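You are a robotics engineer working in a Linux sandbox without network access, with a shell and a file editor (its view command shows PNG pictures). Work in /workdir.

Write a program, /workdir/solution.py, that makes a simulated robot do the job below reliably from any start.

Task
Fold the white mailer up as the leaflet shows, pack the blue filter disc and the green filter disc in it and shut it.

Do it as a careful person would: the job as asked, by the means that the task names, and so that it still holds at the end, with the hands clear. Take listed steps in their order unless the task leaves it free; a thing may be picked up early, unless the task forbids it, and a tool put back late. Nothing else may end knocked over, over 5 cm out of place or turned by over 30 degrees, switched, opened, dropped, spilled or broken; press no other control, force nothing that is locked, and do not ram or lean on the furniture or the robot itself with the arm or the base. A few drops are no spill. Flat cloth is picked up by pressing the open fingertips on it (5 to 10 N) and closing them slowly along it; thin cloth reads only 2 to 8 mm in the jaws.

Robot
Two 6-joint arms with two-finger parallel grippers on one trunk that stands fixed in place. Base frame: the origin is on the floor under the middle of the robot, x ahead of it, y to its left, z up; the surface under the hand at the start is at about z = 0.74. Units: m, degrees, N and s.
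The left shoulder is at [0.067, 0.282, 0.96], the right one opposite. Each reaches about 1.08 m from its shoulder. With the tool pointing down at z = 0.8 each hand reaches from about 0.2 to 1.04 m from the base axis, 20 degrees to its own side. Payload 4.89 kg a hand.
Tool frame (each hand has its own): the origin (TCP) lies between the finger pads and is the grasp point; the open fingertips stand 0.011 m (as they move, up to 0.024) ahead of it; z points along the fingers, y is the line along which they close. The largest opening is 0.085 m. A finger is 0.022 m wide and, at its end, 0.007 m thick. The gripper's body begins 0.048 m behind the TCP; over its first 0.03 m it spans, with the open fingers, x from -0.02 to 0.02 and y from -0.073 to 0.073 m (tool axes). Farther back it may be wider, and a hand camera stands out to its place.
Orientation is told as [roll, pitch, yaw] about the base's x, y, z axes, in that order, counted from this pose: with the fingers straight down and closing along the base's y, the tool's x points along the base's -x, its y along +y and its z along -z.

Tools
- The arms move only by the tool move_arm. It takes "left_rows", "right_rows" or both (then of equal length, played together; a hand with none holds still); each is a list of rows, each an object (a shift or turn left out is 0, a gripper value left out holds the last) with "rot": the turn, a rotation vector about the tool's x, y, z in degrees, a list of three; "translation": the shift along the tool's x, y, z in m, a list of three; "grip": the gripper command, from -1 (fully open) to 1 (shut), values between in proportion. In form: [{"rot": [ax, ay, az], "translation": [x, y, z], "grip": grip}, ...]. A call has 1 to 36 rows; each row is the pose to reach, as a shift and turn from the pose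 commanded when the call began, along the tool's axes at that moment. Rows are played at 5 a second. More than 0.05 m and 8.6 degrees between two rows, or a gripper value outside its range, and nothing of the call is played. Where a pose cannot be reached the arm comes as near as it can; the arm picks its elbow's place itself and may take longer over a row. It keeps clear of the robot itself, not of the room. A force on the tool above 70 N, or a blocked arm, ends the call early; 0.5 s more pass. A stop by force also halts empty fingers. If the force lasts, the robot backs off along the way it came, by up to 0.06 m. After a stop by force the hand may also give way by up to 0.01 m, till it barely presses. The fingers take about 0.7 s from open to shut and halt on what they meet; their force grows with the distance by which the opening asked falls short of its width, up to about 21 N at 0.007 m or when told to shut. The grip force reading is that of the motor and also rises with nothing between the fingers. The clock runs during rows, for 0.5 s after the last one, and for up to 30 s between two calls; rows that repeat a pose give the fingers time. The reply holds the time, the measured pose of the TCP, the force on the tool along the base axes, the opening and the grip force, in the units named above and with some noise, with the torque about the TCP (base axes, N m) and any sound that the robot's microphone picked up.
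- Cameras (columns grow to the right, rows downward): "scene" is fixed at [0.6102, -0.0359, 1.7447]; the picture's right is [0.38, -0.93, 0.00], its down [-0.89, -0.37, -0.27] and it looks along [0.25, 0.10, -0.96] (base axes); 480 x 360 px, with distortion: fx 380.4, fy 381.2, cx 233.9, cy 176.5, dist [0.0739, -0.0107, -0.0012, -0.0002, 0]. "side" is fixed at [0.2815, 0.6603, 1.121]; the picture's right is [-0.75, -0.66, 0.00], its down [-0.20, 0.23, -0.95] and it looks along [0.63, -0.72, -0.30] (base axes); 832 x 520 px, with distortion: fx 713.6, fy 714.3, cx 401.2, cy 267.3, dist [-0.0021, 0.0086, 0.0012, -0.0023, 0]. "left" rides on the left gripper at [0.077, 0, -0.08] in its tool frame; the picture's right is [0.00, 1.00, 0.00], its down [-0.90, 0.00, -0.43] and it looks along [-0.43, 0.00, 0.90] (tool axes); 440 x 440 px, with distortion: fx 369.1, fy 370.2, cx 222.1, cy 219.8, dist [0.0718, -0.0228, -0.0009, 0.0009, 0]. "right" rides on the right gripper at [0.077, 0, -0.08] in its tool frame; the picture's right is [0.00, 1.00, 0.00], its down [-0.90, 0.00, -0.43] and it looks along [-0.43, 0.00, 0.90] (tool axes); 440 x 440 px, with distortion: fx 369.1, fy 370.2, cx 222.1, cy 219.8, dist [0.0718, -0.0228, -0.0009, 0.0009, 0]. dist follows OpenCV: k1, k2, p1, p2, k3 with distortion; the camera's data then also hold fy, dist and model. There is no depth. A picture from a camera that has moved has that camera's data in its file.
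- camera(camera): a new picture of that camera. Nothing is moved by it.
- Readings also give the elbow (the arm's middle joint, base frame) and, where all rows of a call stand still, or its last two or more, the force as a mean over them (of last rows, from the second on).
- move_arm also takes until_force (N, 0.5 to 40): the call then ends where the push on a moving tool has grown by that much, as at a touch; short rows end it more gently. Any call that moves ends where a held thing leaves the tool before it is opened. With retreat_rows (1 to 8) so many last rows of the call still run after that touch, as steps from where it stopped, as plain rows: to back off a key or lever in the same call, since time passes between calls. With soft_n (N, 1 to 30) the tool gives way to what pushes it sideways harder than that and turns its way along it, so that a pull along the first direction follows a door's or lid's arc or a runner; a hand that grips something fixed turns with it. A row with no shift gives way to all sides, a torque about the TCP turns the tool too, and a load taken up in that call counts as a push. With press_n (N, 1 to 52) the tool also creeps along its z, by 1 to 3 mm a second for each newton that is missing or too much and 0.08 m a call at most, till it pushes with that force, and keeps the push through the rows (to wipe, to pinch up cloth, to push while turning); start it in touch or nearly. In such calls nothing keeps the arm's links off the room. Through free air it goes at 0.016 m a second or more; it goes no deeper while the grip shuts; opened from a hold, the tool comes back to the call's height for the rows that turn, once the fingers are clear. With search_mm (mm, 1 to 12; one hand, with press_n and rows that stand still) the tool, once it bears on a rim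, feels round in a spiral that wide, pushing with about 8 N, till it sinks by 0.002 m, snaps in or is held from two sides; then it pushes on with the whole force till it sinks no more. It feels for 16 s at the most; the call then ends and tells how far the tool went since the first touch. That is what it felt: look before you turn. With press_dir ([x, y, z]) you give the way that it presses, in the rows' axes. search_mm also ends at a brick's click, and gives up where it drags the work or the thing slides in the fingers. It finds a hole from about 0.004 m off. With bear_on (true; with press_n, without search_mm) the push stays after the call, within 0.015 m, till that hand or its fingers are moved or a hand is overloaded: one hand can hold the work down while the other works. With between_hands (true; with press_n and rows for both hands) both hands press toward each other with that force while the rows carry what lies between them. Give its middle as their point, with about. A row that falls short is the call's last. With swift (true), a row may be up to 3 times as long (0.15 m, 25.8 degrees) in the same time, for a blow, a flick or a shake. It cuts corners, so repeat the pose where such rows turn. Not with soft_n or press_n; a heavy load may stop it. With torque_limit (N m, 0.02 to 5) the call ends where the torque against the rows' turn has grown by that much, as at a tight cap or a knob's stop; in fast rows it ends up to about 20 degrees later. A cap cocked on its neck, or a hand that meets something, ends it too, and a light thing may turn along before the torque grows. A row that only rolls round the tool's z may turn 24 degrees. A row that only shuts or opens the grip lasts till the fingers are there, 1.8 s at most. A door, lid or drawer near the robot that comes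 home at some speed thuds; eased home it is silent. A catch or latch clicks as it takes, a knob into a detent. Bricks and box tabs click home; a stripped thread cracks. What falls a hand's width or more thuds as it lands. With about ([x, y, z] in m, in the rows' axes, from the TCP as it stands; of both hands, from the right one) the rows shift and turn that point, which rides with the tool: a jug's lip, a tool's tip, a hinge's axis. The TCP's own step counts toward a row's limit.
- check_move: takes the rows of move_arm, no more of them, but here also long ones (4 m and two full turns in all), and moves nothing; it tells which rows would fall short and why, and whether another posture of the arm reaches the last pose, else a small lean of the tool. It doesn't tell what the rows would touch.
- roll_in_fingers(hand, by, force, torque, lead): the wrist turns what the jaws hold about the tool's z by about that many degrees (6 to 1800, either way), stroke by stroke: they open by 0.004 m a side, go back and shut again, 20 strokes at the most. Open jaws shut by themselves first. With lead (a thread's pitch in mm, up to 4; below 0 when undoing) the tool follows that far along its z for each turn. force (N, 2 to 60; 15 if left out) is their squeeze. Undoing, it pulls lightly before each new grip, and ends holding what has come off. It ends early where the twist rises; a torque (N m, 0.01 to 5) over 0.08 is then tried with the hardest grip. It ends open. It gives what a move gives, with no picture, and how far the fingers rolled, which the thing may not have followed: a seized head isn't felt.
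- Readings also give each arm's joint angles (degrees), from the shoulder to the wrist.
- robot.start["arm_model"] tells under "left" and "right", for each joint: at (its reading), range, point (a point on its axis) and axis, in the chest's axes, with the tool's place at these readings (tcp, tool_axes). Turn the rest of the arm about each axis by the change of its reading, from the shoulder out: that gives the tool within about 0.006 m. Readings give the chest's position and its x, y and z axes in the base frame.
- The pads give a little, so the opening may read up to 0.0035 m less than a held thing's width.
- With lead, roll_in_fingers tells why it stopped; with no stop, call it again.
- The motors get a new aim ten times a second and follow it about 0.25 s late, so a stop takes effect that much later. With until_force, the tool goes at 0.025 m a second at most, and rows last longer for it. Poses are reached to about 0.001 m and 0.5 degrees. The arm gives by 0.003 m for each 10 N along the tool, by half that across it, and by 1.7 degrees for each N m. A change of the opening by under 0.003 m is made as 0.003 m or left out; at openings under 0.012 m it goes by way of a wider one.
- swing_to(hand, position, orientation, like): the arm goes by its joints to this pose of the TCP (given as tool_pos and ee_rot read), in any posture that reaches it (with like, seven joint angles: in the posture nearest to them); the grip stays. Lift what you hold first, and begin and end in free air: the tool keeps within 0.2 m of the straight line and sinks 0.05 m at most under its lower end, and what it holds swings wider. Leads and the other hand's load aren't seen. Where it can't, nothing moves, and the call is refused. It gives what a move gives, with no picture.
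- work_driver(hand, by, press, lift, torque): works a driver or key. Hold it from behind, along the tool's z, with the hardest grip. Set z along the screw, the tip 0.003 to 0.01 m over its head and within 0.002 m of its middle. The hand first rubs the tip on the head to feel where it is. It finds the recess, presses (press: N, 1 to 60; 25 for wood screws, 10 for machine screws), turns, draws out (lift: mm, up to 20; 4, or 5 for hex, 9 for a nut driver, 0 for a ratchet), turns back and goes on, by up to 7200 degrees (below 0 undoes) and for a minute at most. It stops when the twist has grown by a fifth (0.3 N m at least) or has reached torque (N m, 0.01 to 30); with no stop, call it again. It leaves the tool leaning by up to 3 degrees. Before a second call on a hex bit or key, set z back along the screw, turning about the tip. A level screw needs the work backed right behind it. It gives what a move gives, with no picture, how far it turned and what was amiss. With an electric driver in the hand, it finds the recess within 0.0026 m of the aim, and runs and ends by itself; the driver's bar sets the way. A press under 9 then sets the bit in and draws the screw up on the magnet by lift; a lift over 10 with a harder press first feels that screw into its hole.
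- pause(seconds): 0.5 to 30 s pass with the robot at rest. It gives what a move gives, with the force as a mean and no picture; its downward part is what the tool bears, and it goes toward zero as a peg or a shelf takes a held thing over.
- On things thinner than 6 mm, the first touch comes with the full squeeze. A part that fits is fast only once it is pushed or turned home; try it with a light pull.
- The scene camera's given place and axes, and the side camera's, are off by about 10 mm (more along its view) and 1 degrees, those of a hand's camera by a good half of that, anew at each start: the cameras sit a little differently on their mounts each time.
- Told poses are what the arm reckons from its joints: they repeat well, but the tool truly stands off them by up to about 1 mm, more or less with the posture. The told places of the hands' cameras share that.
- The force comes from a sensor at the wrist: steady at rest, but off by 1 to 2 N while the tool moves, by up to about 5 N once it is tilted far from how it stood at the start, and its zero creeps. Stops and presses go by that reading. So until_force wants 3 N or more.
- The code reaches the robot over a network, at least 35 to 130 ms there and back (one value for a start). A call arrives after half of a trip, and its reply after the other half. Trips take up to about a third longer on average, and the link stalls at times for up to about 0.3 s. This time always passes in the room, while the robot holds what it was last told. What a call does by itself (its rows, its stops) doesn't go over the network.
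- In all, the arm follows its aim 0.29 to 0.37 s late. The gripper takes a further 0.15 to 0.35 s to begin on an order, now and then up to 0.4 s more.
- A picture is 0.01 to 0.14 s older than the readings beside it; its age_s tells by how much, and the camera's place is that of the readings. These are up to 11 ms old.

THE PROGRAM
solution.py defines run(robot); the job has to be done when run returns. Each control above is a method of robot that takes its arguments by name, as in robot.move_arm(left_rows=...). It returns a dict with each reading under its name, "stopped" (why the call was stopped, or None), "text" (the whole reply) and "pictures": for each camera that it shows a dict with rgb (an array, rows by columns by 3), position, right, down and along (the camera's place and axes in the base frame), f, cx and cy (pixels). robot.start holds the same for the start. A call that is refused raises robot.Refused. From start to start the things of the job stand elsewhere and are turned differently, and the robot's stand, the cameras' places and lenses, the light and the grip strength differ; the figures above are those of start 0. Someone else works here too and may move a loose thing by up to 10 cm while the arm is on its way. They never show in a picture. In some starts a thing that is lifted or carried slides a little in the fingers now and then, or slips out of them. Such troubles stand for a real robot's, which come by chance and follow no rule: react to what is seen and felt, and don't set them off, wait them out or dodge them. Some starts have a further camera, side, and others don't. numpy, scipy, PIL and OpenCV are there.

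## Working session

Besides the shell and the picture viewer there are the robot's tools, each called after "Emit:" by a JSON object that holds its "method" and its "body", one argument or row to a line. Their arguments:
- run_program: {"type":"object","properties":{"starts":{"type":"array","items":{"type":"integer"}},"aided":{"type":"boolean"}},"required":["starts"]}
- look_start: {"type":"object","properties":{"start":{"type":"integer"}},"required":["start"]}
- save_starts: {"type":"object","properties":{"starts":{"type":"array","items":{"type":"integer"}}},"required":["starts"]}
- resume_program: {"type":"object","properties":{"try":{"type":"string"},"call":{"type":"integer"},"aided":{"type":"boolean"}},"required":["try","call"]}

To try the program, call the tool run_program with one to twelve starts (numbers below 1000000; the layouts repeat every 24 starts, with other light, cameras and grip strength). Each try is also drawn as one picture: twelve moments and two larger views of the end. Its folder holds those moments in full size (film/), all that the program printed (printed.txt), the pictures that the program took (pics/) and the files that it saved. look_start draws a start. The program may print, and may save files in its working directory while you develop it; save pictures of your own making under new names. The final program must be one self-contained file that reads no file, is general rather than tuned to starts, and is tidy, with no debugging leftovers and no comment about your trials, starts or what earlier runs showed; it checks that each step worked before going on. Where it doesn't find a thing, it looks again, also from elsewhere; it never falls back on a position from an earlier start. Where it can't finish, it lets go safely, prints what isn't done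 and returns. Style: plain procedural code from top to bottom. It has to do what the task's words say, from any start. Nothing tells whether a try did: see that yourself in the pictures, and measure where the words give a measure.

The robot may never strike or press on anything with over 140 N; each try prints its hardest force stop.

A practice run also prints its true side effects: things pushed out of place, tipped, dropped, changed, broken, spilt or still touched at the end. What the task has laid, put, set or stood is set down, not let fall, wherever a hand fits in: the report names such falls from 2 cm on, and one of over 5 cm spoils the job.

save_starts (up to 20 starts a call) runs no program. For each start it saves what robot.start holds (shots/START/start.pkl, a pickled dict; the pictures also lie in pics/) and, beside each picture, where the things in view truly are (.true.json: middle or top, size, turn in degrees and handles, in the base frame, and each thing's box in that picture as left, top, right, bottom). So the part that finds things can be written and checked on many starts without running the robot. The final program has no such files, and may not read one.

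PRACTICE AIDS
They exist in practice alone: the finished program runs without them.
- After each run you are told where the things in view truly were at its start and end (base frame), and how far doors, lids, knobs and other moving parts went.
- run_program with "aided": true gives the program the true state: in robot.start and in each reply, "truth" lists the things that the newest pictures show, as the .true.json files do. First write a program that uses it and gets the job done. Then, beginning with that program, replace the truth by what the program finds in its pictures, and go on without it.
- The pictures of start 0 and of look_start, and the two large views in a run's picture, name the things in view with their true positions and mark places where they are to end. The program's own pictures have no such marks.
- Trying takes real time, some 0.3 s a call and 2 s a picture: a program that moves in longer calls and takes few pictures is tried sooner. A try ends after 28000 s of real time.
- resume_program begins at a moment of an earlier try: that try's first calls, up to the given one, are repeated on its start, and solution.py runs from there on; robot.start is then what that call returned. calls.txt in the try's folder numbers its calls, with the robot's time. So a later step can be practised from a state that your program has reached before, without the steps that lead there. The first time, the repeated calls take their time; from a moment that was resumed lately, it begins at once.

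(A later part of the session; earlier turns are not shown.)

Emit:
{"method": "run_program", "body": {
  "starts": [27,44,54,79,104,129,154,179],
  "aided": true
}}

```text
start 27: the program ran to its end; ended at 519 s after 266 calls; force stops 0; side effects: none; picture: runs/033_start27/film.png
truly, at the start (base frame, m): white mailer middle [0.777, 0.08, 0.741], turned -142.0 degrees; blue filter disc middle [0.989, 0.325, 0.749], turned 162.0 degrees; white mailer inside top [0.78, 0.077, 0.743], turned -142.0 degrees; green filter disc middle [0.97, -0.323, 0.749], turned 123.0 degrees; white mailer left front ear middle [0.808, 0.207, 0.741], turned to -0.0 degrees (shut 90.0, open 0.0); white mailer front wall middle [0.727, 0.145, 0.741], turned to 0.0 degrees (shut 90.0, open 0.0); white mailer left outer wall middle [0.868, 0.151, 0.741], turned to -0.0 degrees (shut 90.0, open 0.0); white mailer right front ear middle [0.646, 0.081, 0.741], turned to -0.0 degrees (shut 90.0, open 0.0); white mailer left wall top middle [0.896, 0.172, 0.741], turned to -0.0 degrees (shut 90.0, open 0.0); white mailer left inner wall middle [0.922, 0.193, 0.741], turned to -0.0 degrees (shut 90.0, open 0.0); white mailer right inner wall middle [0.632, -0.033, 0.741], turned to -0.0 degrees (shut 90.0, open 0.0); white mailer right outer wall middle [0.687, 0.009, 0.741], turned to -0.0 degrees (shut 90.0, open 0.0); white mailer right lid wing middle [0.803, -0.108, 0.741], turned to 0.0 degrees (shut 90.0, open 0.0); white mailer left back ear middle [0.908, 0.079, 0.741], turned to 0.0 degrees (shut 90.0, open 0.0); white mailer right back ear middle [0.747, -0.047, 0.741], turned to 0.0 degrees (shut 90.0, open 0.0); white mailer right wall top middle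 [0.659, -0.012, 0.741], turned to -0.0 degrees (shut 90.0, open 0.0)
truly, at the end (base frame, m): white mailer middle [0.671, 0.114, 0.741], turned -90.0 degrees; blue filter disc middle [0.662, 0.154, 0.752], turned 162.0 degrees; white mailer inside top [0.675, 0.114, 0.743], turned -90.0 degrees; green filter disc middle [0.688, 0.093, 0.752], turned 94.0 degrees; white mailer left wall top middle [0.67, 0.194, 0.804], turned to 92.7 degrees (shut 90.0, open 0.0); white mailer left outer wall middle [0.67, 0.198, 0.773], turned to 89.6 degrees (shut 90.0, open 0.0); white mailer left front ear middle [0.641, 0.194, 0.772], turned to 89.4 degrees (shut 90.0, open 0.0); white mailer left lid wing middle [0.671, 0.187, 0.78], turned to 89.2 degrees (shut 90.0, open 0.0); white mailer left inner wall middle [0.67, 0.191, 0.774], turned to 86.6 degrees (shut 90.0, open 0.0); white mailer left back ear middle [0.698, 0.195, 0.771], turned to 89.5 degrees (shut 90.0, open 0.0); white mailer lid middle [0.671, 0.114, 0.803], turned to 90.9 degrees (shut 90.0, open 0.0); white mailer tuck flap middle [0.622, 0.114, 0.773], turned to 88.7 degrees (shut 90.0, open 0.0); white mailer front wall middle [0.619, 0.114, 0.773], turned to 89.2 degrees (shut 90.0, open 0.0); white mailer back wall middle [0.722, 0.115, 0.773], turned to 91.2 degrees (shut 90.0, open 0.0); white mailer right wall top middle [0.671, 0.034, 0.804], turned to 93.5 degrees (shut 90.0, open 0.0); white mailer right outer wall middle [0.671, 0.031, 0.773], turned to 89.6 degrees (shut 90.0, open 0.0)
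truly, parts that move: white mailer left front ear turns from 90 (shut) to 0 (open) degrees: -0 at the start, -75 to 166.1 on the way, 89.4 at the end; white mailer front wall turns from 90 (shut) to 0 (open) degrees: 0 at the start, -0.7 to 163 on the way, 89.2 at the end; white mailer left outer wall turns from 90 (shut) to 0 (open) degrees: -0 at the start, -0 to 90.4 on the way, 89.6 at the end; white mailer right front ear turns from 90 (shut) to 0 (open) degrees: -0 at the start, -75 to 165.4 on the way, 89.4 at the end; white mailer left wall top turns from 90 (shut) to 0 (open) degrees: -0 at the start, -0 to 99.5 on the way, 92.7 at the end; white mailer left inner wall turns from 90 (shut) to 0 (open) degrees: -0 at the start, -0 to 110.7 on the way, 86.6 at the end; white mailer right inner wall turns from 90 (shut) to 0 (open) degrees: -0 at the start, -0 to 110.8 on the way, 85.8 at the end; white mailer right outer wall turns from 90 (shut) to 0 (open) degrees: -0 at the start, -0.6 to 90.4 on the way, 89.6 at the end

start 44: the program ran to its end; ended at 560 s after 291 calls; force stops 0; side effects: none; picture: runs/033_start44/film.png
truly, at the start (base frame, m): white mailer middle [0.87, -0.033, 0.741], turned 80.0 degrees; blue filter disc middle [0.878, 0.249, 0.749], turned -180.0 degrees; white mailer inside top [0.866, -0.032, 0.743], turned 80.0 degrees; green filter disc middle [0.967, -0.303, 0.749], turned -60.0 degrees; white mailer left inner wall middle [0.836, -0.214, 0.741], turned to -0.0 degrees (shut 90.0, open 0.0); white mailer right lid wing middle [0.726, 0.09, 0.741], turned to 0.0 degrees (shut 90.0, open 0.0); white mailer left wall top middle [0.843, -0.181, 0.741], turned to -0.0 degrees (shut 90.0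, open 0.0); white mailer left back ear middle [0.771, -0.119, 0.741], turned to 0.0 degrees (shut 90.0, open 0.0); white mailer left lid wing middle [0.691, -0.097, 0.741], turned to 0.0 degrees (shut 90.0, open 0.0); white mailer left outer wall middle [0.849, -0.146, 0.741], turned to -0.0 degrees (shut 90.0, open 0.0); white mailer tuck flap middle [0.632, 0.011, 0.741], turned to -0.0 degrees (shut 90.0, open 0.0); white mailer right back ear middle [0.808, 0.082, 0.741], turned to 0.0 degrees (shut 90.0, open 0.0); white mailer lid middle [0.708, -0.003, 0.741], turned to -0.0 degrees (shut 90.0, open 0.0); white mailer left front ear middle [0.931, -0.149, 0.741], turned to -0.0 degrees (shut 90.0, open 0.0); white mailer right inner wall middle [0.903, 0.148, 0.741], turned to -0.0 degrees (shut 90.0, open 0.0); white mailer right wall top middle [0.897, 0.114, 0.741], turned to -0.0 degrees (shut 90.0, open 0.0)
truly, at the end (base frame, m): white mailer middle [0.723, 0.119, 0.741], turned -90.0 degrees; blue filter disc middle [0.718, 0.159, 0.752], turned 176.0 degrees; white mailer inside top [0.727, 0.119, 0.743], turned -90.0 degrees; green filter disc middle [0.74, 0.098, 0.752], turned -91.0 degrees; white mailer left wall top middle [0.723, 0.199, 0.804], turned to 93.0 degrees (shut 90.0, open 0.0); white mailer left outer wall middle [0.723, 0.202, 0.773], turned to 89.6 degrees (shut 90.0, open 0.0); white mailer left front ear middle [0.694, 0.199, 0.772], turned to 89.4 degrees (shut 90.0, open 0.0); white mailer left lid wing middle [0.725, 0.191, 0.779], turned to 89.0 degrees (shut 90.0, open 0.0); white mailer left inner wall middle [0.723, 0.195, 0.773], turned to 86.3 degrees (shut 90.0, open 0.0); white mailer left back ear middle [0.752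, 0.199, 0.771], turned to 89.5 degrees (shut 90.0, open 0.0); white mailer lid middle [0.723, 0.119, 0.802], turned to 91.4 degrees (shut 90.0, open 0.0); white mailer front wall middle [0.671, 0.119, 0.773], turned to 89.2 degrees (shut 90.0, open 0.0); white mailer tuck flap middle [0.674, 0.119, 0.772], turned to 88.2 degrees (shut 90.0, open 0.0); white mailer back wall middle [0.774, 0.118, 0.773], turned to 91.2 degrees (shut 90.0, open 0.0); white mailer right wall top middle [0.723, 0.038, 0.804], turned to 93.5 degrees (shut 90.0, open 0.0); white mailer right outer wall middle [0.723, 0.035, 0.773], turned to 89.6 degrees (shut 90.0, open 0.0)
truly, parts that move: white mailer left inner wall turns from 90 (shut) to 0 (open) degrees: -0 at the start, -0 to 109.4 on the way, 86.3 at the end; white mailer right lid wing turns from 90 (shut) to 0 (open) degrees: 0 at the start, 0 to 165.4 on the way, 89.4 at the end; white mailer left wall top turns from 90 (shut) to 0 (open) degrees: -0 at the start, -0 to 99.4 on the way, 93 at the end; white mailer left back ear turns from 90 (shut) to 0 (open) degrees: 0 at the start, -70 to 165 on the way, 89.5 at the end; white mailer left lid wing turns from 90 (shut) to 0 (open) degrees: 0 at the start, -12.3 to 164.5 on the way, 89 at the end; white mailer left outer wall turns from 90 (shut) to 0 (open) degrees: -0 at the start, -0 to 90.4 on the way, 89.6 at the end; white mailer tuck flap turns from 90 (shut) to 0 (open) degrees: -0 at the start, -0 to 121.6 on the way, 88.2 at the end; white mailer right back ear turns from 90 (shut) to 0 (open) degrees: 0 at the start, -70 to 163.5 on the way, 89.5 at the end

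start 54: the program ran to its end; ended at 552 s after 283 calls; force stops 0; side effects: none; picture: runs/033_start54/film.png
truly, at the start (base frame, m): white mailer middle [0.746, -0.049, 0.741], turned -127.0 degrees; blue filter disc middle [0.877, 0.248, 0.749], turned -42.0 degrees; white mailer inside top [0.75, -0.051, 0.743], turned -127.0 degrees; green filter disc middle [0.765, -0.351, 0.749], turned 121.0 degrees; white mailer left front ear middle [0.743, 0.082, 0.741], turned to -0.0 degrees (shut 90.0, open 0.0); white mailer right inner wall middle [0.635, -0.195, 0.741], turned to -0.0 degrees (shut 90.0, open 0.0); white mailer front wall middle [0.681, 0.001, 0.741], turned to 0.0 degrees (shut 90.0, open 0.0); white mailer right wall top middle [0.656, -0.168, 0.741], turned to -0.0 degrees (shut 90.0, open 0.0); white mailer right back ear middle [0.749, -0.18, 0.741], turned to 0.0 degrees (shut 90.0, open 0.0); white mailer right outer wall middle [0.677, -0.14, 0.741], turned to -0.0 degrees (shut 90.0, open 0.0); white mailer right lid wing middle [0.82, -0.224, 0.741], turned to 0.0 degrees (shut 90.0, open 0.0); white mailer left outer wall middle [0.816, 0.043, 0.741], turned to -0.0 degrees (shut 90.0, open 0.0); white mailer right front ear middle [0.619, -0.081, 0.741], turned to -0.0 degrees (shut 90.0, open 0.0); white mailer left wall top middle [0.837, 0.071, 0.741], turned to -0.0 degrees (shut 90.0, open 0.0); white mailer left inner wall middle [0.858, 0.098, 0.741], turned to -0.0 degrees (shut 90.0, open 0.0); white mailer back wall middle [0.813, -0.099, 0.741], turned to -0.0 degrees (shut 90.0, open 0.0)
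truly, at the end (base frame, m): white mailer middle [0.618, 0.119, 0.741], turned -92.0 degrees; blue filter disc middle [0.613, 0.159, 0.752], turned -46.0 degrees; white mailer inside top [0.622, 0.119, 0.743], turned -92.0 degrees; green filter disc middle [0.633, 0.098, 0.752], turned 90.0 degrees; white mailer left wall top middle [0.62, 0.199, 0.804], turned to 93.2 degrees (shut 90.0, open 0.0); white mailer left outer wall middle [0.621, 0.202, 0.773], turned to 89.6 degrees (shut 90.0, open 0.0); white mailer left front ear middle [0.591, 0.2, 0.772], turned to 89.4 degrees (shut 90.0, open 0.0); white mailer left lid wing middle [0.622, 0.19, 0.779], turned to 92.0 degrees (shut 90.0, open 0.0); white mailer left inner wall middle [0.62, 0.195, 0.773], turned to 86.1 degrees (shut 90.0, open 0.0); white mailer left back ear middle [0.649, 0.198, 0.771], turned to 89.5 degrees (shut 90.0, open 0.0); white mailer lid middle [0.618, 0.119, 0.802], turned to 91.5 degrees (shut 90.0, open 0.0); white mailer front wall middle [0.566, 0.12, 0.773], turned to 89.2 degrees (shut 90.0, open 0.0); white mailer tuck flap middle [0.569, 0.12, 0.772], turned to 88.1 degrees (shut 90.0, open 0.0); white mailer back wall middle [0.669, 0.117, 0.773], turned to 91.2 degrees (shut 90.0, open 0.0); white mailer right wall top middle [0.616, 0.038, 0.804], turned to 93.1 degrees (shut 90.0, open 0.0); white mailer right outer wall middle [0.616, 0.035, 0.773], turned to 89.6 degrees (shut 90.0, open 0.0)
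truly, parts that move: white mailer left front ear turns from 90 (shut) to 0 (open) degrees: -0 at the start, -76.5 to 164.6 on the way, 89.4 at the end; white mailer right inner wall turns from 90 (shut) to 0 (open) degrees: -0 at the start, -0 to 109.7 on the way, 86.2 at the end; white mailer front wall turns from 90 (shut) to 0 (open) degrees: 0 at the start, -0.9 to 163.1 on the way, 89.2 at the end; white mailer right wall top turns from 90 (shut) to 0 (open) degrees: -0 at the start, -1 to 97.4 on the way, 93.1 at the end; white mailer right back ear turns from 90 (shut) to 0 (open) degrees: 0 at the start, -72.9 to 162.1 on the way, 89.5 at the end; white mailer right outer wall turns from 90 (shut) to 0 (open) degrees: -0 at the start, -1 to 90.4 on the way, 89.6 at the end; white mailer right lid wing turns from 90 (shut) to 0 (open) degrees: 0 at the start, 0 to 166.3 on the way, 89.6 at the end; white mailer left outer wall turns from 90 (shut) to 0 (open) degrees: -0 at the start, -0 to 90.4 on the way, 89.6 at the end

start 79: the program ran to its end; ended at 538 s after 280 calls; force stops 0; side effects: none; picture: runs/033_start79/film.png
truly, at the start (base frame, m): white mailer middle [0.73, -0.092, 0.741], turned -64.0 degrees; blue filter disc middle [0.838, 0.248, 0.749], turned -17.0 degrees; white mailer inside top [0.734, -0.091, 0.743], turned -64.0 degrees; green filter disc middle [1.008, -0.294, 0.749], turned 15.0 degrees; white mailer right front ear middle [0.703, -0.221, 0.741], turned to -0.0 degrees (shut 90.0, open 0.0); white mailer right inner wall middle [0.812, -0.257, 0.741], turned to -0.0 degrees (shut 90.0, open 0.0); white mailer right wall top middle [0.797, -0.227, 0.741], turned to -0.0 degrees (shut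 90.0, open 0.0); white mailer left inner wall middle [0.649, 0.072, 0.741], turned to -0.0 degrees (shut 90.0, open 0.0); white mailer right outer wall middle [0.781, -0.195, 0.741], turned to -0.0 degrees (shut 90.0, open 0.0); white mailer left wall top middle [0.664, 0.042, 0.741], turned to -0.0 degrees (shut 90.0, open 0.0); white mailer front wall middle [0.656, -0.129, 0.741], turned to 0.0 degrees (shut 90.0, open 0.0); white mailer left back ear middle [0.758, 0.036, 0.741], turned to 0.0 degrees (shut 90.0, open 0.0); white mailer left lid wing middle [0.835, 0.066, 0.741], turned to 0.0 degrees (shut 90.0, open 0.0); white mailer left outer wall middle [0.679, 0.011, 0.741], turned to -0.0 degrees (shut 90.0, open 0.0); white mailer right back ear middle [0.849, -0.148, 0.741], turned to 0.0 degrees (shut 90.0, open 0.0); white mailer left front ear middle [0.612, -0.037, 0.741], turned to -0.0 degrees (shut 90.0, open 0.0)
truly, at the end (base frame, m): white mailer middle [0.619, 0.121, 0.741], turned -90.0 degrees; blue filter disc middle [0.614, 0.163, 0.752], turned -12.0 degrees; white mailer inside top [0.623, 0.121, 0.743], turned -90.0 degrees; green filter disc middle [0.633, 0.103, 0.752], turned -16.0 degrees; white mailer left wall top middle [0.62, 0.201, 0.804], turned to 93.4 degrees (shut 90.0, open 0.0); white mailer left outer wall middle [0.62, 0.204, 0.773], turned to 89.6 degrees (shut 90.0, open 0.0); white mailer left front ear middle [0.591, 0.201, 0.772], turned to 89.4 degrees (shut 90.0, open 0.0); white mailer left lid wing middle [0.621, 0.193, 0.78], turned to 89.2 degrees (shut 90.0, open 0.0); white mailer left inner wall middle [0.62, 0.197, 0.773], turned to 85.9 degrees (shut 90.0, open 0.0); white mailer left back ear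 middle [0.648, 0.201, 0.771], turned to 89.5 degrees (shut 90.0, open 0.0); white mailer lid middle [0.62, 0.121, 0.803], turned to 90.6 degrees (shut 90.0, open 0.0); white mailer tuck flap middle [0.571, 0.121, 0.773], turned to 89.0 degrees (shut 90.0, open 0.0); white mailer front wall middle [0.568, 0.121, 0.773], turned to 89.2 degrees (shut 90.0, open 0.0); white mailer back wall middle [0.67, 0.12, 0.773], turned to 91.2 degrees (shut 90.0, open 0.0); white mailer right wall top middle [0.619, 0.041, 0.804], turned to 93.0 degrees (shut 90.0, open 0.0); white mailer right outer wall middle [0.619, 0.037, 0.773], turned to 89.6 degrees (shut 90.0, open 0.0)
truly, parts that move: white mailer right front ear turns from 90 (shut) to 0 (open) degrees: -0 at the start, -75.8 to 165.6 on the way, 89.4 at the end; white mailer right inner wall turns from 90 (shut) to 0 (open) degrees: -0 at the start, -0 to 111 on the way, 86.3 at the end; white mailer right wall top turns from 90 (shut) to 0 (open) degrees: -0 at the start, -1.1 to 97 on the way, 93 at the end; white mailer left inner wall turns from 90 (shut) to 0 (open) degrees: -0 at the start, -0 to 103.2 on the way, 85.9 at the end; white mailer right outer wall turns from 90 (shut) to 0 (open) degrees: -0 at the start, -1 to 90.4 on the way, 89.6 at the end; white mailer left wall top turns from 90 (shut) to 0 (open) degrees: -0 at the start, -0 to 99.5 on the way, 93.4 at the end; white mailer front wall turns from 90 (shut) to 0 (open) degrees: 0 at the start, -0.7 to 163 on the way, 89.2 at the end; white mailer left back ear turns from 90 (shut) to 0 (open) degrees: 0 at the start, -74.1 to 163.3 on the way, 89.5 at the end

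start 104: the program ran to its end; ended at 547 s after 286 calls; force stops 0; side effects: none; picture: runs/033_start104/film.png
truly, at the start (base frame, m): white mailer middle [0.72, -0.036, 0.741], turned -99.0 degrees; blue filter disc middle [0.788, 0.256, 0.749], turned 154.0 degrees; white mailer inside top [0.724, -0.036, 0.743], turned -99.0 degrees; green filter disc middle [0.91, -0.298, 0.749], turned -157.0 degrees; white mailer left front ear middle [0.655, 0.078, 0.741], turned to -0.0 degrees (shut 90.0, open 0.0); white mailer front wall middle [0.638, -0.023, 0.741], turned to -0.0 degrees (shut 90.0, open 0.0); white mailer left wall top middle [0.742, 0.113, 0.741], turned to -0.0 degrees (shut 90.0, open 0.0); white mailer left inner wall middle [0.747, 0.146, 0.741], turned to -0.0 degrees (shut 90.0, open 0.0); white mailer left outer wall middle [0.737, 0.078, 0.741], turned to -0.0 degrees (shut 90.0, open 0.0); white mailer right inner wall middle [0.693, -0.217, 0.741], turned to -0.0 degrees (shut 90.0, open 0.0); white mailer right wall top middle [0.698, -0.184, 0.741], turned to -0.0 degrees (shut 90.0, open 0.0); white mailer right outer wall middle [0.703, -0.149, 0.741], turned to -0.0 degrees (shut 90.0, open 0.0); white mailer right front ear middle [0.624, -0.125, 0.741], turned to -0.0 degrees (shut 90.0, open 0.0); white mailer left back ear middle [0.816, 0.054, 0.741], turned to 0.0 degrees (shut 90.0, open 0.0); white mailer right back ear middle [0.786, -0.149, 0.741], turned to 0.0 degrees (shut 90.0, open 0.0); white mailer back wall middle [0.802, -0.048, 0.741], turned to -0.0 degrees (shut 90.0, open 0.0)
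truly, at the end (base frame, m): white mailer middle [0.668, 0.118, 0.741], turned -91.0 degrees; blue filter disc middle [0.665, 0.16, 0.752], turned 148.0 degrees; white mailer inside top [0.672, 0.118, 0.743], turned -91.0 degrees; green filter disc middle [0.684, 0.097, 0.752], turned 175.0 degrees; white mailer left wall top middle [0.669, 0.199, 0.804], turned to 93.0 degrees (shut 90.0, open 0.0); white mailer left outer wall middle [0.669, 0.202, 0.773], turned to 89.6 degrees (shut 90.0, open 0.0); white mailer left front ear middle [0.64, 0.199, 0.772], turned to 89.4 degrees (shut 90.0, open 0.0); white mailer left lid wing middle [0.671, 0.19, 0.779], turned to 90.5 degrees (shut 90.0, open 0.0); white mailer left inner wall middle [0.669, 0.195, 0.773], turned to 86.4 degrees (shut 90.0, open 0.0); white mailer left back ear middle [0.698, 0.198, 0.771], turned to 89.5 degrees (shut 90.0, open 0.0); white mailer lid middle [0.669, 0.118, 0.802], turned to 91.3 degrees (shut 90.0, open 0.0); white mailer front wall middle [0.616, 0.119, 0.773], turned to 89.3 degrees (shut 90.0, open 0.0); white mailer tuck flap middle [0.619, 0.119, 0.772], turned to 88.3 degrees (shut 90.0, open 0.0); white mailer back wall middle [0.719, 0.118, 0.773], turned to 91.1 degrees (shut 90.0, open 0.0); white mailer right wall top middle [0.667, 0.038, 0.804], turned to 92.8 degrees (shut 90.0, open 0.0); white mailer right outer wall middle [0.667, 0.035, 0.773], turned to 89.6 degrees (shut 90.0, open 0.0)
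truly, parts that move: white mailer left front ear turns from 90 (shut) to 0 (open) degrees: -0 at the start, -75.5 to 168.5 on the way, 89.4 at the end; white mailer front wall turns from 90 (shut) to 0 (open) degrees: -0 at the start, -0.8 to 162.9 on the way, 89.3 at the end; white mailer left wall top turns from 90 (shut) to 0 (open) degrees: -0 at the start, -0 to 99.5 on the way, 93 at the end; white mailer left inner wall turns from 90 (shut) to 0 (open) degrees: -0 at the start, -0 to 110.5 on the way, 86.4 at the end; white mailer left outer wall turns from 90 (shut) to 0 (open) degrees: -0 at the start, -0 to 90.4 on the way, 89.6 at the end; white mailer right inner wall turns from 90 (shut) to 0 (open) degrees: -0 at the start, -0 to 110.4 on the way, 86.5 at the end; white mailer right wall top turns from 90 (shut) to 0 (open) degrees: -0 at the start, -1 to 97.9 on the way, 92.8 at the end; white mailer right outer wall turns from 90 (shut) to 0 (open) degrees: -0 at the start, -0.9 to 90.4 on the way, 89.6 at the end

start 129: the program ran to its end; ended at 533 s after 279 calls; force stops 0; side effects: none; picture: runs/033_start129/film.png
truly, at the start (base frame, m): white mailer middle [0.783, 0.089, 0.741], turned -143.0 degrees; blue filter disc middle [0.91, 0.343, 0.749], turned -13.0 degrees; white mailer inside top [0.785, 0.086, 0.743], turned -143.0 degrees; green filter disc middle [0.813, -0.362, 0.749], turned -135.0 degrees; white mailer right inner wall middle [0.635, -0.02, 0.741], turned to -0.0 degrees (shut 90.0, open 0.0); white mailer right wall top middle [0.663, 0.0, 0.741], turned to -0.0 degrees (shut 90.0, open 0.0); white mailer right lid wing middle [0.805, -0.099, 0.741], turned to 0.0 degrees (shut 90.0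, open 0.0); white mailer right back ear middle [0.749, -0.037, 0.741], turned to 0.0 degrees (shut 90.0, open 0.0); white mailer front wall middle [0.734, 0.156, 0.741], turned to 0.0 degrees (shut 90.0, open 0.0); white mailer right outer wall middle [0.691, 0.021, 0.741], turned to -0.0 degrees (shut 90.0, open 0.0); white mailer right front ear middle [0.652, 0.094, 0.741], turned to -0.0 degrees (shut 90.0, open 0.0); white mailer left front ear middle [0.817, 0.216, 0.741], turned to -0.0 degrees (shut 90.0, open 0.0)
truly, at the end (base frame, m): white mailer middle [0.618, 0.117, 0.741], turned -89.0 degrees; blue filter disc middle [0.615, 0.157, 0.752], turned -21.0 degrees; white mailer inside top [0.622, 0.117, 0.743], turned -89.0 degrees; green filter disc middle [0.636, 0.098, 0.752], turned -164.0 degrees; white mailer left wall top middle [0.617, 0.197, 0.804], turned to 92.8 degrees (shut 90.0, open 0.0); white mailer left outer wall middle [0.617, 0.2, 0.773], turned to 89.6 degrees (shut 90.0, open 0.0); white mailer left front ear middle [0.588, 0.197, 0.772], turned to 89.4 degrees (shut 90.0, open 0.0); white mailer left lid wing middle [0.619, 0.189, 0.78], turned to 90.3 degrees (shut 90.0, open 0.0); white mailer left inner wall middle [0.617, 0.193, 0.774], turned to 86.6 degrees (shut 90.0, open 0.0); white mailer left back ear middle [0.646, 0.197, 0.771], turned to 89.5 degrees (shut 90.0, open 0.0); white mailer lid middle [0.619, 0.117, 0.803], turned to 90.9 degrees (shut 90.0, open 0.0); white mailer tuck flap middle [0.57, 0.116, 0.773], turned to 88.7 degrees (shut 90.0, open 0.0); white mailer front wall middle [0.567, 0.116, 0.773], turned to 89.2 degrees (shut 90.0, open 0.0); white mailer back wall middle [0.669, 0.118, 0.773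], turned to 91.2 degrees (shut 90.0, open 0.0); white mailer right wall top middle [0.62, 0.037, 0.804], turned to 92.5 degrees (shut 90.0, open 0.0); white mailer right outer wall middle [0.62, 0.033, 0.773], turned to 89.6 degrees (shut 90.0, open 0.0)
truly, parts that move: white mailer right inner wall turns from 90 (shut) to 0 (open) degrees: -0 at the start, -0 to 110.2 on the way, 86.8 at the end; white mailer right wall top turns from 90 (shut) to 0 (open) degrees: -0 at the start, -1.1 to 94.3 on the way, 92.5 at the end; white mailer right lid wing turns from 90 (shut) to 0 (open) degrees: 0 at the start, 0 to 169.9 on the way, 90.2 at the end; white mailer right back ear turns from 90 (shut) to 0 (open) degrees: 0 at the start, -72.2 to 162.3 on the way, 89.5 at the end; white mailer front wall turns from 90 (shut) to 0 (open) degrees: 0 at the start, -0.8 to 158.9 on the way, 89.2 at the end; white mailer right outer wall turns from 90 (shut) to 0 (open) degrees: -0 at the start, -0.7 to 90.4 on the way, 89.6 at the end; white mailer right front ear turns from 90 (shut) to 0 (open) degrees: -0 at the start, -55.4 to 164 on the way, 89.4 at the end; white mailer left front ear turns from 90 (shut) to 0 (open) degrees: -0 at the start, -55.4 to 164.6 on the way, 89.4 at the end

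start 154: the program ran to its end; ended at 407 s after 245 calls; force stops 0; side effects: return box on the floor; picture: runs/033_start154/film.png
truly, at the start (base frame, m): white mailer middle [0.79, 0.001, 0.741], turned 36.0 degrees; blue filter disc middle [0.938, 0.267, 0.749], turned 165.0 degrees; white mailer inside top [0.788, 0.004, 0.743], turned 36.0 degrees; green filter disc middle [0.8, -0.248, 0.749], turned -44.0 degrees; white mailer left inner wall middle [0.642, -0.108, 0.741], turned to -0.0 degrees (shut 90.0, open 0.0); white mailer left wall top middle [0.669, -0.088, 0.741], turned to -0.0 degrees (shut 90.0, open 0.0); white mailer left front ear middle [0.756, -0.125, 0.741], turned to -0.0 degrees (shut 90.0, open 0.0); white mailer left outer wall middle [0.697, -0.067, 0.741], turned to -0.0 degrees (shut 90.0, open 0.0); white mailer left back ear middle [0.659, 0.006, 0.741], turned to 0.0 degrees (shut 90.0, open 0.0); white mailer front wall middle [0.839, -0.066, 0.741], turned to 0.0 degrees (shut 90.0, open 0.0); white mailer tuck flap middle [0.647, 0.196, 0.741], turned to -0.0 degrees (shut 90.0, open 0.0); white mailer lid middle [0.693, 0.134, 0.741], turned to -0.0 degrees (shut 90.0, open 0.0); white mailer left lid wing middle [0.616, 0.077, 0.741], turned to 0.0 degrees (shut 90.0, open 0.0); white mailer right lid wing middle [0.769, 0.19, 0.741], turned to 0.0 degrees (shut 90.0, open 0.0); white mailer back wall middle [0.741, 0.068, 0.741], turned to -0.0 degrees (shut 90.0, open 0.0); white mailer right front ear middle [0.921, -0.004, 0.741], turned to -0.0 degrees (shut 90.0, open 0.0)
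truly, at the end (base frame, m): white mailer middle [0.775, -0.064, 0.053], turned -139.0 degrees; blue filter disc middle [0.618, 0.16, 0.749], turned 176.0 degrees; green filter disc middle [0.8, -0.248, 0.749], turned -44.0 degrees
truly, parts that move: white mailer left inner wall turns from 90 (shut) to 0 (open) degrees: -0 at the start, -0 to 109.4 on the way, 84.5 at the end; white mailer left wall top turns from 90 (shut) to 0 (open) degrees: -0 at the start, -0 to 99.4 on the way, 94.8 at the end; white mailer left front ear turns from 90 (shut) to 0 (open) degrees: -0 at the start, -74.9 to 165 on the way, 89.5 at the end; white mailer left outer wall turns from 90 (shut) to 0 (open) degrees: -0 at the start, -0.3 to 90.3 on the way, 89.6 at the end; white mailer left back ear turns from 90 (shut) to 0 (open) degrees: 0 at the start, -70.2 to 163 on the way, 89.5 at the end; white mailer front wall turns from 90 (shut) to 0 (open) degrees: 0 at the start, -0.7 to 162.9 on the way, 89.9 at the end; white mailer tuck flap turns from 90 (shut) to 0 (open) degrees: -0 at the start, -0 to 2.8 on the way, 0.9 at the end; white mailer lid turns from 90 (shut) to 0 (open) degrees: -0 at the start, -0 to 10 on the way, 0.7 at the end
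Traceback (most recent call last):
  File "solution.py", line 1102, in run
    try: _run(robot)
         ~~~~^^^^^^^
  File "solution.py", line 1022, in run
    step()
    ~~~~^^
  File "solution.py", line 908, in pack
    look(BOX)
    ~~~~^^^^^
  File "solution.py", line 675, in look
    raise Unfinished("the mailer was lost from sight")
<run_path>.Unfinished: the mailer was lost from sight

start 179: the program ran to its end; ended at 523 s after 284 calls; force stops 0; side effects: none; picture: runs/033_start179/film.png
truly, at the start (base frame, m): white mailer middle [0.77, 0.009, 0.741], turned -81.0 degrees; blue filter disc middle [0.908, 0.245, 0.749], turned 77.0 degrees; white mailer inside top [0.774, 0.01, 0.743], turned -81.0 degrees; green filter disc middle [0.828, -0.292, 0.749], turned 20.0 degrees; white mailer right inner wall middle [0.8, -0.172, 0.741], turned to -0.0 degrees (shut 90.0, open 0.0); white mailer right wall top middle [0.794, -0.138, 0.741], turned to -0.0 degrees (shut 90.0, open 0.0); white mailer right front ear middle [0.706, -0.105, 0.741], turned to -0.0 degrees (shut 90.0, open 0.0); white mailer right outer wall middle [0.789, -0.104, 0.741], turned to -0.0 degrees (shut 90.0, open 0.0); white mailer left inner wall middle [0.74, 0.191, 0.741], turned to -0.0 degrees (shut 90.0, open 0.0); white mailer left front ear middle [0.673, 0.097, 0.741], turned to -0.0 degrees (shut 90.0, open 0.0); white mailer left wall top middle [0.746, 0.157, 0.741], turned to -0.0 degrees (shut 90.0, open 0.0); white mailer left outer wall middle [0.752, 0.123, 0.741], turned to -0.0 degrees (shut 90.0, open 0.0); white mailer right back ear middle [0.867, -0.079, 0.741], turned to 0.0 degrees (shut 90.0, open 0.0); white mailer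 front wall middle [0.689, -0.004, 0.741], turned to 0.0 degrees (shut 90.0, open 0.0); white mailer left back ear middle [0.834, 0.124, 0.741], turned to 0.0 degrees (shut 90.0, open 0.0)
truly, at the end (base frame, m): white mailer middle [0.672, 0.123, 0.741], turned -90.0 degrees; blue filter disc middle [0.66, 0.163, 0.752], turned 92.0 degrees; white mailer inside top [0.676, 0.123, 0.743], turned -90.0 degrees; green filter disc middle [0.689, 0.103, 0.752], turned -10.0 degrees; white mailer left wall top middle [0.672, 0.203, 0.804], turned to 93.0 degrees (shut 90.0, open 0.0); white mailer left outer wall middle [0.672, 0.206, 0.773], turned to 89.6 degrees (shut 90.0, open 0.0); white mailer left front ear middle [0.642, 0.203, 0.772], turned to 89.4 degrees (shut 90.0, open 0.0); white mailer left lid wing middle [0.673, 0.195, 0.779], turned to 89.6 degrees (shut 90.0, open 0.0); white mailer left inner wall middle [0.672, 0.199, 0.773], turned to 86.3 degrees (shut 90.0, open 0.0); white mailer left back ear middle [0.7, 0.203, 0.771], turned to 89.5 degrees (shut 90.0, open 0.0); white mailer lid middle [0.672, 0.123, 0.802], turned to 91.4 degrees (shut 90.0, open 0.0); white mailer front wall middle [0.62, 0.123, 0.773], turned to 89.2 degrees (shut 90.0, open 0.0); white mailer tuck flap middle [0.623, 0.123, 0.772], turned to 88.2 degrees (shut 90.0, open 0.0); white mailer back wall middle [0.722, 0.123, 0.773], turned to 91.2 degrees (shut 90.0, open 0.0); white mailer right wall top middle [0.671, 0.043, 0.804], turned to 93.3 degrees (shut 90.0, open 0.0); white mailer right outer wall middle [0.671, 0.039, 0.773], turned to 89.6 degrees (shut 90.0, open 0.0)
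truly, parts that move: white mailer right inner wall turns from 90 (shut) to 0 (open) degrees: -0 at the start, -0 to 110.4 on the way, 86.1 at the end; white mailer right wall top turns from 90 (shut) to 0 (open) degrees: -0 at the start, -1.1 to 98.2 on the way, 93.3 at the end; white mailer right front ear turns from 90 (shut) to 0 (open) degrees: -0 at the start, -75.7 to 166 on the way, 89.4 at the end; white mailer right outer wall turns from 90 (shut) to 0 (open) degrees: -0 at the start, -0.5 to 90.4 on the way, 89.6 at the end; white mailer left inner wall turns from 90 (shut) to 0 (open) degrees: -0 at the start, -0 to 109.7 on the way, 86.3 at the end; white mailer left front ear turns from 90 (shut) to 0 (open) degrees: -0 at the start, -75.7 to 166.4 on the way, 89.4 at the end; white mailer left wall top turns from 90 (shut) to 0 (open) degrees: -0 at the start, -0 to 99.4 on the way, 93 at the end; white mailer left outer wall turns from 90 (shut) to 0 (open) degrees: -0 at the start, -0 to 90.3 on the way, 89.6 at the end
```

```bash
cd /workdir; sed -n '/^== 7/,$p' runs/033_start154/log.txt | cut -c1-220 | head -50
```

```text
== 7 [625.1 122.2 -90.1] edge 570.0192456534589 off -0.2 0.9 0.1 t0 LFE=89 LIW=84 LOW=90 LWT=95 RFE=89 RIW=85 ROW=90 RWT=95 blue:938,267,9 t0 green:800,-248,9 t0
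198 stand_by:437 t344 R[433 -34 280] F[1 -0 0] w85.2 |   
199 pick_disc:479 t347 L[-143 250 170] F[1 0 -0] w85.2 |   
   disc blue left [938.1 266.9] err [ 0.1 -0.1]
201 pick_disc:479 t348 L[-145 296 54] F[0 -0 -1] w85.2 |   
   disc blue left [937.1 267.1] err [-0.9  0.1]
203 pick_disc:486 t349 L[-145 312 26] F[0 -0 -1] w85.2 |   
204 pick_disc:487 t351 L[-145 312 7] F[1 -1 -0] w85.2 |   
205 pick_disc:488 t353 L[-146 312 7] F[1 -0 -1] w54.3 |   
206 pick_disc:489 t354 L[-146 312 23] F[1 0 -1] w54.3 |  blue:938,268,25 t0  
207 carry:495 t356 L[-174 127 21] F[0 0 -1] w2.3 |  blue:806,290,9 t0 ['stopped in row 7 (left hand): the held thing left the tool; the commanded pose is now the measured one'] 
208 pack_disc:889 t357 L[-174 127 107] F[0 0 -2] w0.0 |   
209 stand_by:437 t360 L[-287 -36 282] F[1 0 -0] w85.2 |   
210 stand_by:437 t360 R[432 -34 281] F[0 -1 -1] w85.2 |   
211 stand_by:437 t362 R[432 -34 279] F[0 -0 0] w84.8 |   
212 find_disc:455 t363 L[-178 55 338] F[-0 -0 -0] w85.2 |   
   disc blue scene [805.8 287.9] err [-0.2 -2.1]
   disc green scene [ 800.4 -245. ] err [0.4 3. ]
   disc blue left [806.5 288.1] err [ 0.5 -1.9]
   disc green left None err None
215 pick_disc:479 t365 L[-166 123 171] F[0 0 -0] w85.2 |   
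   disc blue left [806.8 289.4] err [ 0.8 -0.6]
217 pick_disc:479 t367 L[-168 164 54] F[1 -0 -1] w85.2 |   
   disc blue left [805.3 290.2] err [-0.7  0.2]
219 pick_disc:486 t368 L[-168 179 26] F[0 -1 -1] w85.2 |   
220 pick_disc:487 t369 L[-168 181 8] F[1 -0 -0] w85.2 |   
221 pick_disc:488 t371 L[-168 180 6] F[0 0 -1] w54.3 |   
222 pick_disc:489 t372 L[-168 180 23] F[1 -0 -1] w54.3 |  blue:806,290,25 t0  
223 carry:495 t376 L[-8 4 25] F[1 -0 -1] w54.3 | off 158.2 -25.2 43.0 t0 BW=91 blue:630,131,27 t0  
224 set_down:502 t378 L[-9 4 7] F[0 -0 -1] w54.3 |  blue:630,131,10 t0  
225 set_down:506 t379 L[-9 4 8] F[1 -1 -1] w54.3 |   
226 set_down:507 t381 L[-9 3 10] F[1 -0 -0] w61.6 |   
227 pack_disc:887 t381 L[-9 0 34] F[1 -0 -1] w61.6 |   
228 push_disc_aside:899 t384 L[27 24 12] F[-0 1 0] w0.0 | off 197.4 -74.1 7.6 t14  
229 push_disc_aside:901 t386 L[-1 8 11] F[1 0 -1] w0.0 | off 185.9 150.2 -48.9 t90 blue:618,160,9 t0 ['heard: thud, thud'] 
230 push_disc_aside:902 t388 L[6 -23 100] F[-0 0 -1] w0.0 |   
231 look:664 t391 L[-141 -10 235] F[0 -1 0] w85.2 R[141 -10 234] F[0 -1 0] w84.8 |   
   fit look:666 [625.1 122.2 -90.1] 0 1000.00 err -149.9 186.2 48.91 0.0s
234 stand_by:437 t394 L[-287 -36 281] F[0 -0 0] w85.2 R[432 -35 279] F[1 -1 0] w84.8 |   
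236 look:664 t397 L[-140 -10 235] F[0 -1 0] w85.2 R[139 -10 235] F[1 -1 -0] w84.8 |   
   fit look:666 [625.1 122.2 -90.1] 0 1000.00 err -149.9 186.2 48.91 0.0s
239 stand_by:437 t401 L[-288 -36 280] F[0 -0 0] w85.2 R[433 -34 280] F[0 -1 0] w84.8 |   
241 look:664 t404 L[-139 -11 235] F[0 -1 0] w85.2 R[139 -10 234] F[0 -0 -0] w84.8 |   
   fit look:666 [625.1 122.2 -90.1] 0 1000.00 err -149.9 186.2 48.91 0.0s
244 stand_by:437 t407 L[-288 -35 280] F[0 -1 -0] w85.2 R[433 -35 279] F[0 -0 -0] w84.8 |   
Traceback (most recent call last):
  File "solution.py", line 1102, in run
    try: _run(robot)
         ~~~~^^^^^^^
  File "solution.py", line 1022, in run
```

View /workdir/runs/033_start154/film.png

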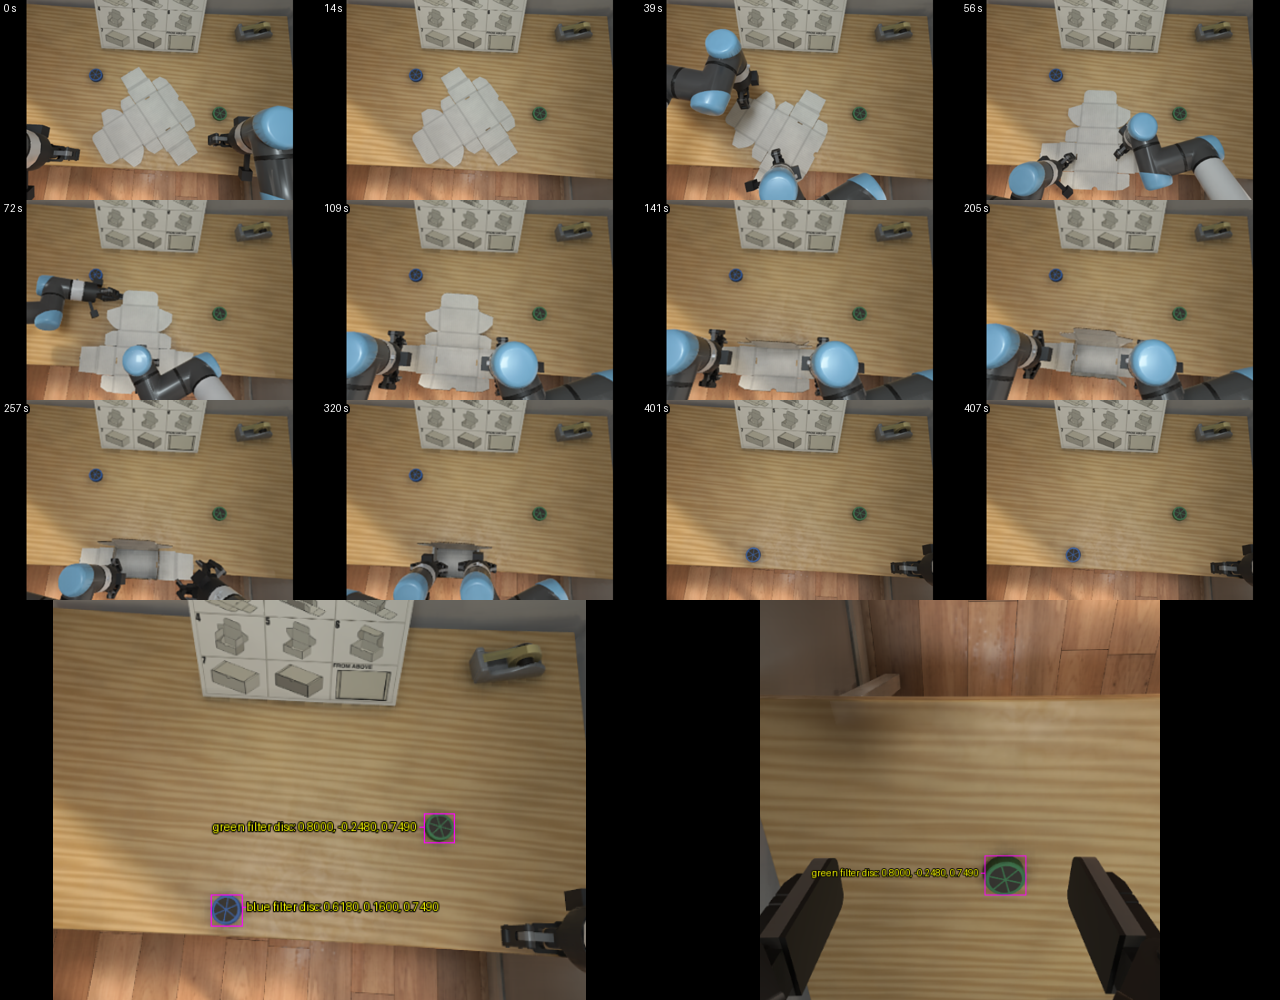

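```bash
cd /workdir; grep -E "carry:|set_down:50[23]" runs/033_start*/log.txt | sed 's/runs.033_//; s/log.txt//' | cut -c1-150; grep -h "^== 8" runs/033_start*/log.txt | sed 's/.*blue/blue/'; grep -h "^== [1-6]" runs/033_start27/log.txt | cut -c1-200
```

```text
start104/:31 carry:495 t41 L[-450 -6 23] F[-0 0 -1] w54.7 |  blue:782,410,25 t0  
start104/:32 set_down:502 t43 L[-450 -7 7] F[-1 0 1] w54.7 |  blue:782,410,9 t0 ['stopped in row 5 (left hand): the force on the tool changed by as mu
start104/:202 carry:495 t373 L[-9 4 26] F[-1 -0 -1] w54.7 |  blue:-9,4,29 t0  
start104/:203 set_down:502 t375 L[-9 4 9] F[-2 -0 3] w54.7 |  blue:-9,5,12 t0  
start104/:227 carry:495 t412 R[18 15 28] F[1 0 0] w54.7 |  green:18,14,31 t0  
start104/:228 set_down:502 t415 R[20 15 9] F[1 -1 2] w54.7 |  green:19,14,12 t0 ['stopped in row 6 (right hand): the force on the tool changed by as m
start129/:31 carry:495 t38 L[-295 -181 23] F[-0 0 -1] w54.3 |  blue:911,410,25 t0  
start129/:32 set_down:502 t40 L[-296 -180 7] F[-0 -1 0] w54.3 |  blue:912,410,9 t0 ['stopped in row 5 (left hand): the force on the tool changed by as
start129/:200 carry:495 t369 L[-9 3 27] F[-1 -0 -1] w54.0 |  blue:-7,3,29 t0  
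start129/:201 set_down:502 t371 L[-9 5 10] F[-0 -0 -0] w54.0 |  blue:-7,4,12 t0 ['stopped in row 6 (left hand): the force on the tool changed by as mu
start129/:221 carry:495 t406 R[18 15 26] F[-1 -1 0] w54.9 |  green:17,14,27 t0  
start129/:222 set_down:502 t408 R[19 16 10] F[-1 -1 2] w54.9 |  BW=89 green:18,15,12 t1 ['stopped in row 5 (right hand): the force on the tool changed
start154/:207 carry:495 t356 L[-174 127 21] F[0 0 -1] w2.3 |  blue:806,290,9 t0 ['stopped in row 7 (left hand): the held thing left the tool; the comm
start154/:223 carry:495 t376 L[-8 4 25] F[1 -0 -1] w54.3 | off 158.2 -25.2 43.0 t0 BW=91 blue:630,131,27 t0  
start154/:224 set_down:502 t378 L[-9 4 7] F[0 -0 -1] w54.3 |  blue:630,131,10 t0  
start179/:31 carry:495 t40 L[-373 193 24] F[1 -0 -0] w54.0 |  blue:901,410,27 t0  
start179/:32 set_down:502 t42 L[-373 194 4] F[-0 -1 0] w54.0 |  blue:901,409,9 t0  
start179/:205 carry:495 t360 L[-9 4 26] F[0 -0 0] w54.0 |  blue:-8,3,28 t0  
start179/:206 set_down:502 t362 L[-9 4 9] F[1 -0 1] w54.0 |  blue:-8,3,12 t0 ['stopped in row 5 (left hand): the force on the tool changed by as much 
start179/:226 carry:495 t396 R[19 13 25] F[1 0 -1] w54.7 |  green:19,14,27 t0  
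start179/:227 set_down:502 t398 R[20 15 10] F[0 -0 0] w54.7 |  green:20,16,12 t0 ['stopped in row 5 (right hand): the force on the tool changed by as 
start27/:187 carry:495 t355 L[-9 4 27] F[0 -1 -2] w54.9 | off 0.1 0.1 -0.1 t0 blue:-8,2,27 t0  
start27/:188 set_down:502 t357 L[-8 4 12] F[-0 -1 -2] w54.9 |  blue:-7,2,12 t1 ['stopped in row 5 (left hand): the force on the tool changed by as muc
start27/:208 carry:495 t391 R[18 16 27] F[-0 0 -0] w54.0 |  green:19,17,31 t0  
start27/:209 set_down:502 t393 R[19 16 8] F[-1 1 3] w54.0 |  green:20,17,12 t0  
start44/:31 carry:495 t45 L[436 79 23] F[-0 0 -0] w54.9 |  blue:872,410,25 t0  
start44/:32 set_down:502 t47 L[435 79 7] F[1 -0 1] w54.9 |  blue:872,409,9 t0 ['stopped in row 5 (left hand): the force on the tool changed by as much
start44/:212 carry:495 t395 L[-9 4 26] F[-0 -0 0] w54.9 |  blue:-8,3,28 t1  
start44/:213 set_down:502 t397 L[-9 4 10] F[0 0 1] w54.9 |  blue:-8,3,12 t1 ['stopped in row 5 (left hand): the force on the tool changed by as much a
start44/:233 carry:495 t432 R[18 15 26] F[-1 -0 -1] w54.3 |  green:20,15,28 t0  
start44/:234 set_down:502 t433 R[18 16 9] F[-0 -1 4] w54.3 |  green:20,16,12 t0  
start54/:31 carry:495 t42 L[-440 -180 23] F[-0 -1 -1] w54.8 |  blue:872,410,26 t1  
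start54/:32 set_down:502 t44 L[-440 -180 7] F[1 -1 0] w54.8 |  blue:872,409,9 t0 ['stopped in row 5 (left hand): the force on the tool changed by as m
start54/:205 carry:495 t385 L[-9 4 26] F[-1 -1 -1] w54.8 |  blue:-7,2,28 t0  
start54/:206 set_down:502 t387 L[-9 5 9] F[-1 -1 -0] w54.8 |  blue:-7,2,12 t0 ['stopped in row 5 (left hand): the force on the tool changed by as much
start54/:226 carry:495 t423 R[20 12 27] F[-1 0 0] w53.9 |  green:21,11,29 t0  
start54/:227 set_down:502 t425 R[19 16 10] F[-1 0 2] w53.9 |  green:20,14,12 t0 ['stopped in row 6 (right hand): the force on the tool changed by as m
start79/:31 carry:495 t40 L[-405 313 23] F[1 1 -0] w54.7 |  blue:833,410,25 t0  
start79/:32 set_down:502 t42 L[-404 313 7] F[0 1 1] w54.7 |  blue:833,410,9 t0 ['stopped in row 5 (left hand): the force on the tool changed by as muc
start79/:201 carry:495 t370 L[-9 4 26] F[-1 1 0] w54.5 |  blue:-9,5,29 t0  
start79/:202 set_down:502 t372 L[-9 4 9] F[-1 0 2] w54.5 |  blue:-9,5,12 t0 ['stopped in row 5 (left hand): the force on the tool changed by as much a
start79/:222 carry:495 t410 R[19 14 26] F[1 -1 -0] w54.5 |  green:19,13,29 t0  
start79/:223 set_down:502 t412 R[19 14 9] F[1 -1 1] w54.5 |  green:19,13,12 t0 ['stopped in row 5 (right hand): the force on the tool changed by as mu
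blue:-40,-3,12 t0 green:20,14,12 t0
blue:-38,-3,12 t0 green:19,15,12 t0
blue:-38,-10,12 t0 green:19,15,12 t0
blue:-38,-8,12 t0 green:20,16,12 t0
blue:-39,-5,12 t0 green:20,16,12 t0
blue:-39,-5,12 t0 green:20,14,12 t0
blue:-39,-5,12 t0 green:19,13,12 t0
== 1 [645.2  69.2 -89.7] edge 620.4192456534588 off -0.2 0.4 -0.1 t0 blue:989,325,9 t0 green:970,-323,9 t0
== 2 [647.1  69.3 -90.4] edge 620.4192456534588 off -0.7 0.2 -0.2 t0 blue:989,325,9 t0 green:970,-323,9 t0
== 3 [643.7  69.8 -89.1] edge 620.4192456534588 off -0.2 0.3 -0.1 t0 LBE=-34 RBE=-35 blue:989,325,9 t0 green:970,-323,9 t0
== 4 [651.2  69.6 -91.2] edge 620.4192456534588 off -0.4 0.6 -0.2 t0 LBE=-34 LFE=-36 RBE=-35 RFE=-36 blue:989,325,9 t0 green:970,-323,9 t0
== 5 [652.2  70.  -91.1] edge 620.4192456534588 off -0.4 0.0 -0.1 t0 LBE=85 LFE=87 RBE=-35 RFE=-36 blue:989,325,9 t0 green:970,-323,9 t0
== 6 [652.8  69.8 -91.2] edge 620.4192456534588 off -0.2 0.4 -0.2 t0 LBE=85 LFE=87 RBE=89 RFE=87 blue:989,325,9 t0 green:970,-323,9 t0
== 10 [669.7 113.9 -89.5] edge 620.4192456534588 off -0.5 0.9 -0.1 t0 BW=91 FW=89 LBE=90 LFE=89 LIW=87 LLW=89 LOW=90 LWT=93 L=91 ROW=90 RWT=94 TF=89 blue:-39,-8,12 t0 green:21,17,12 t0
```

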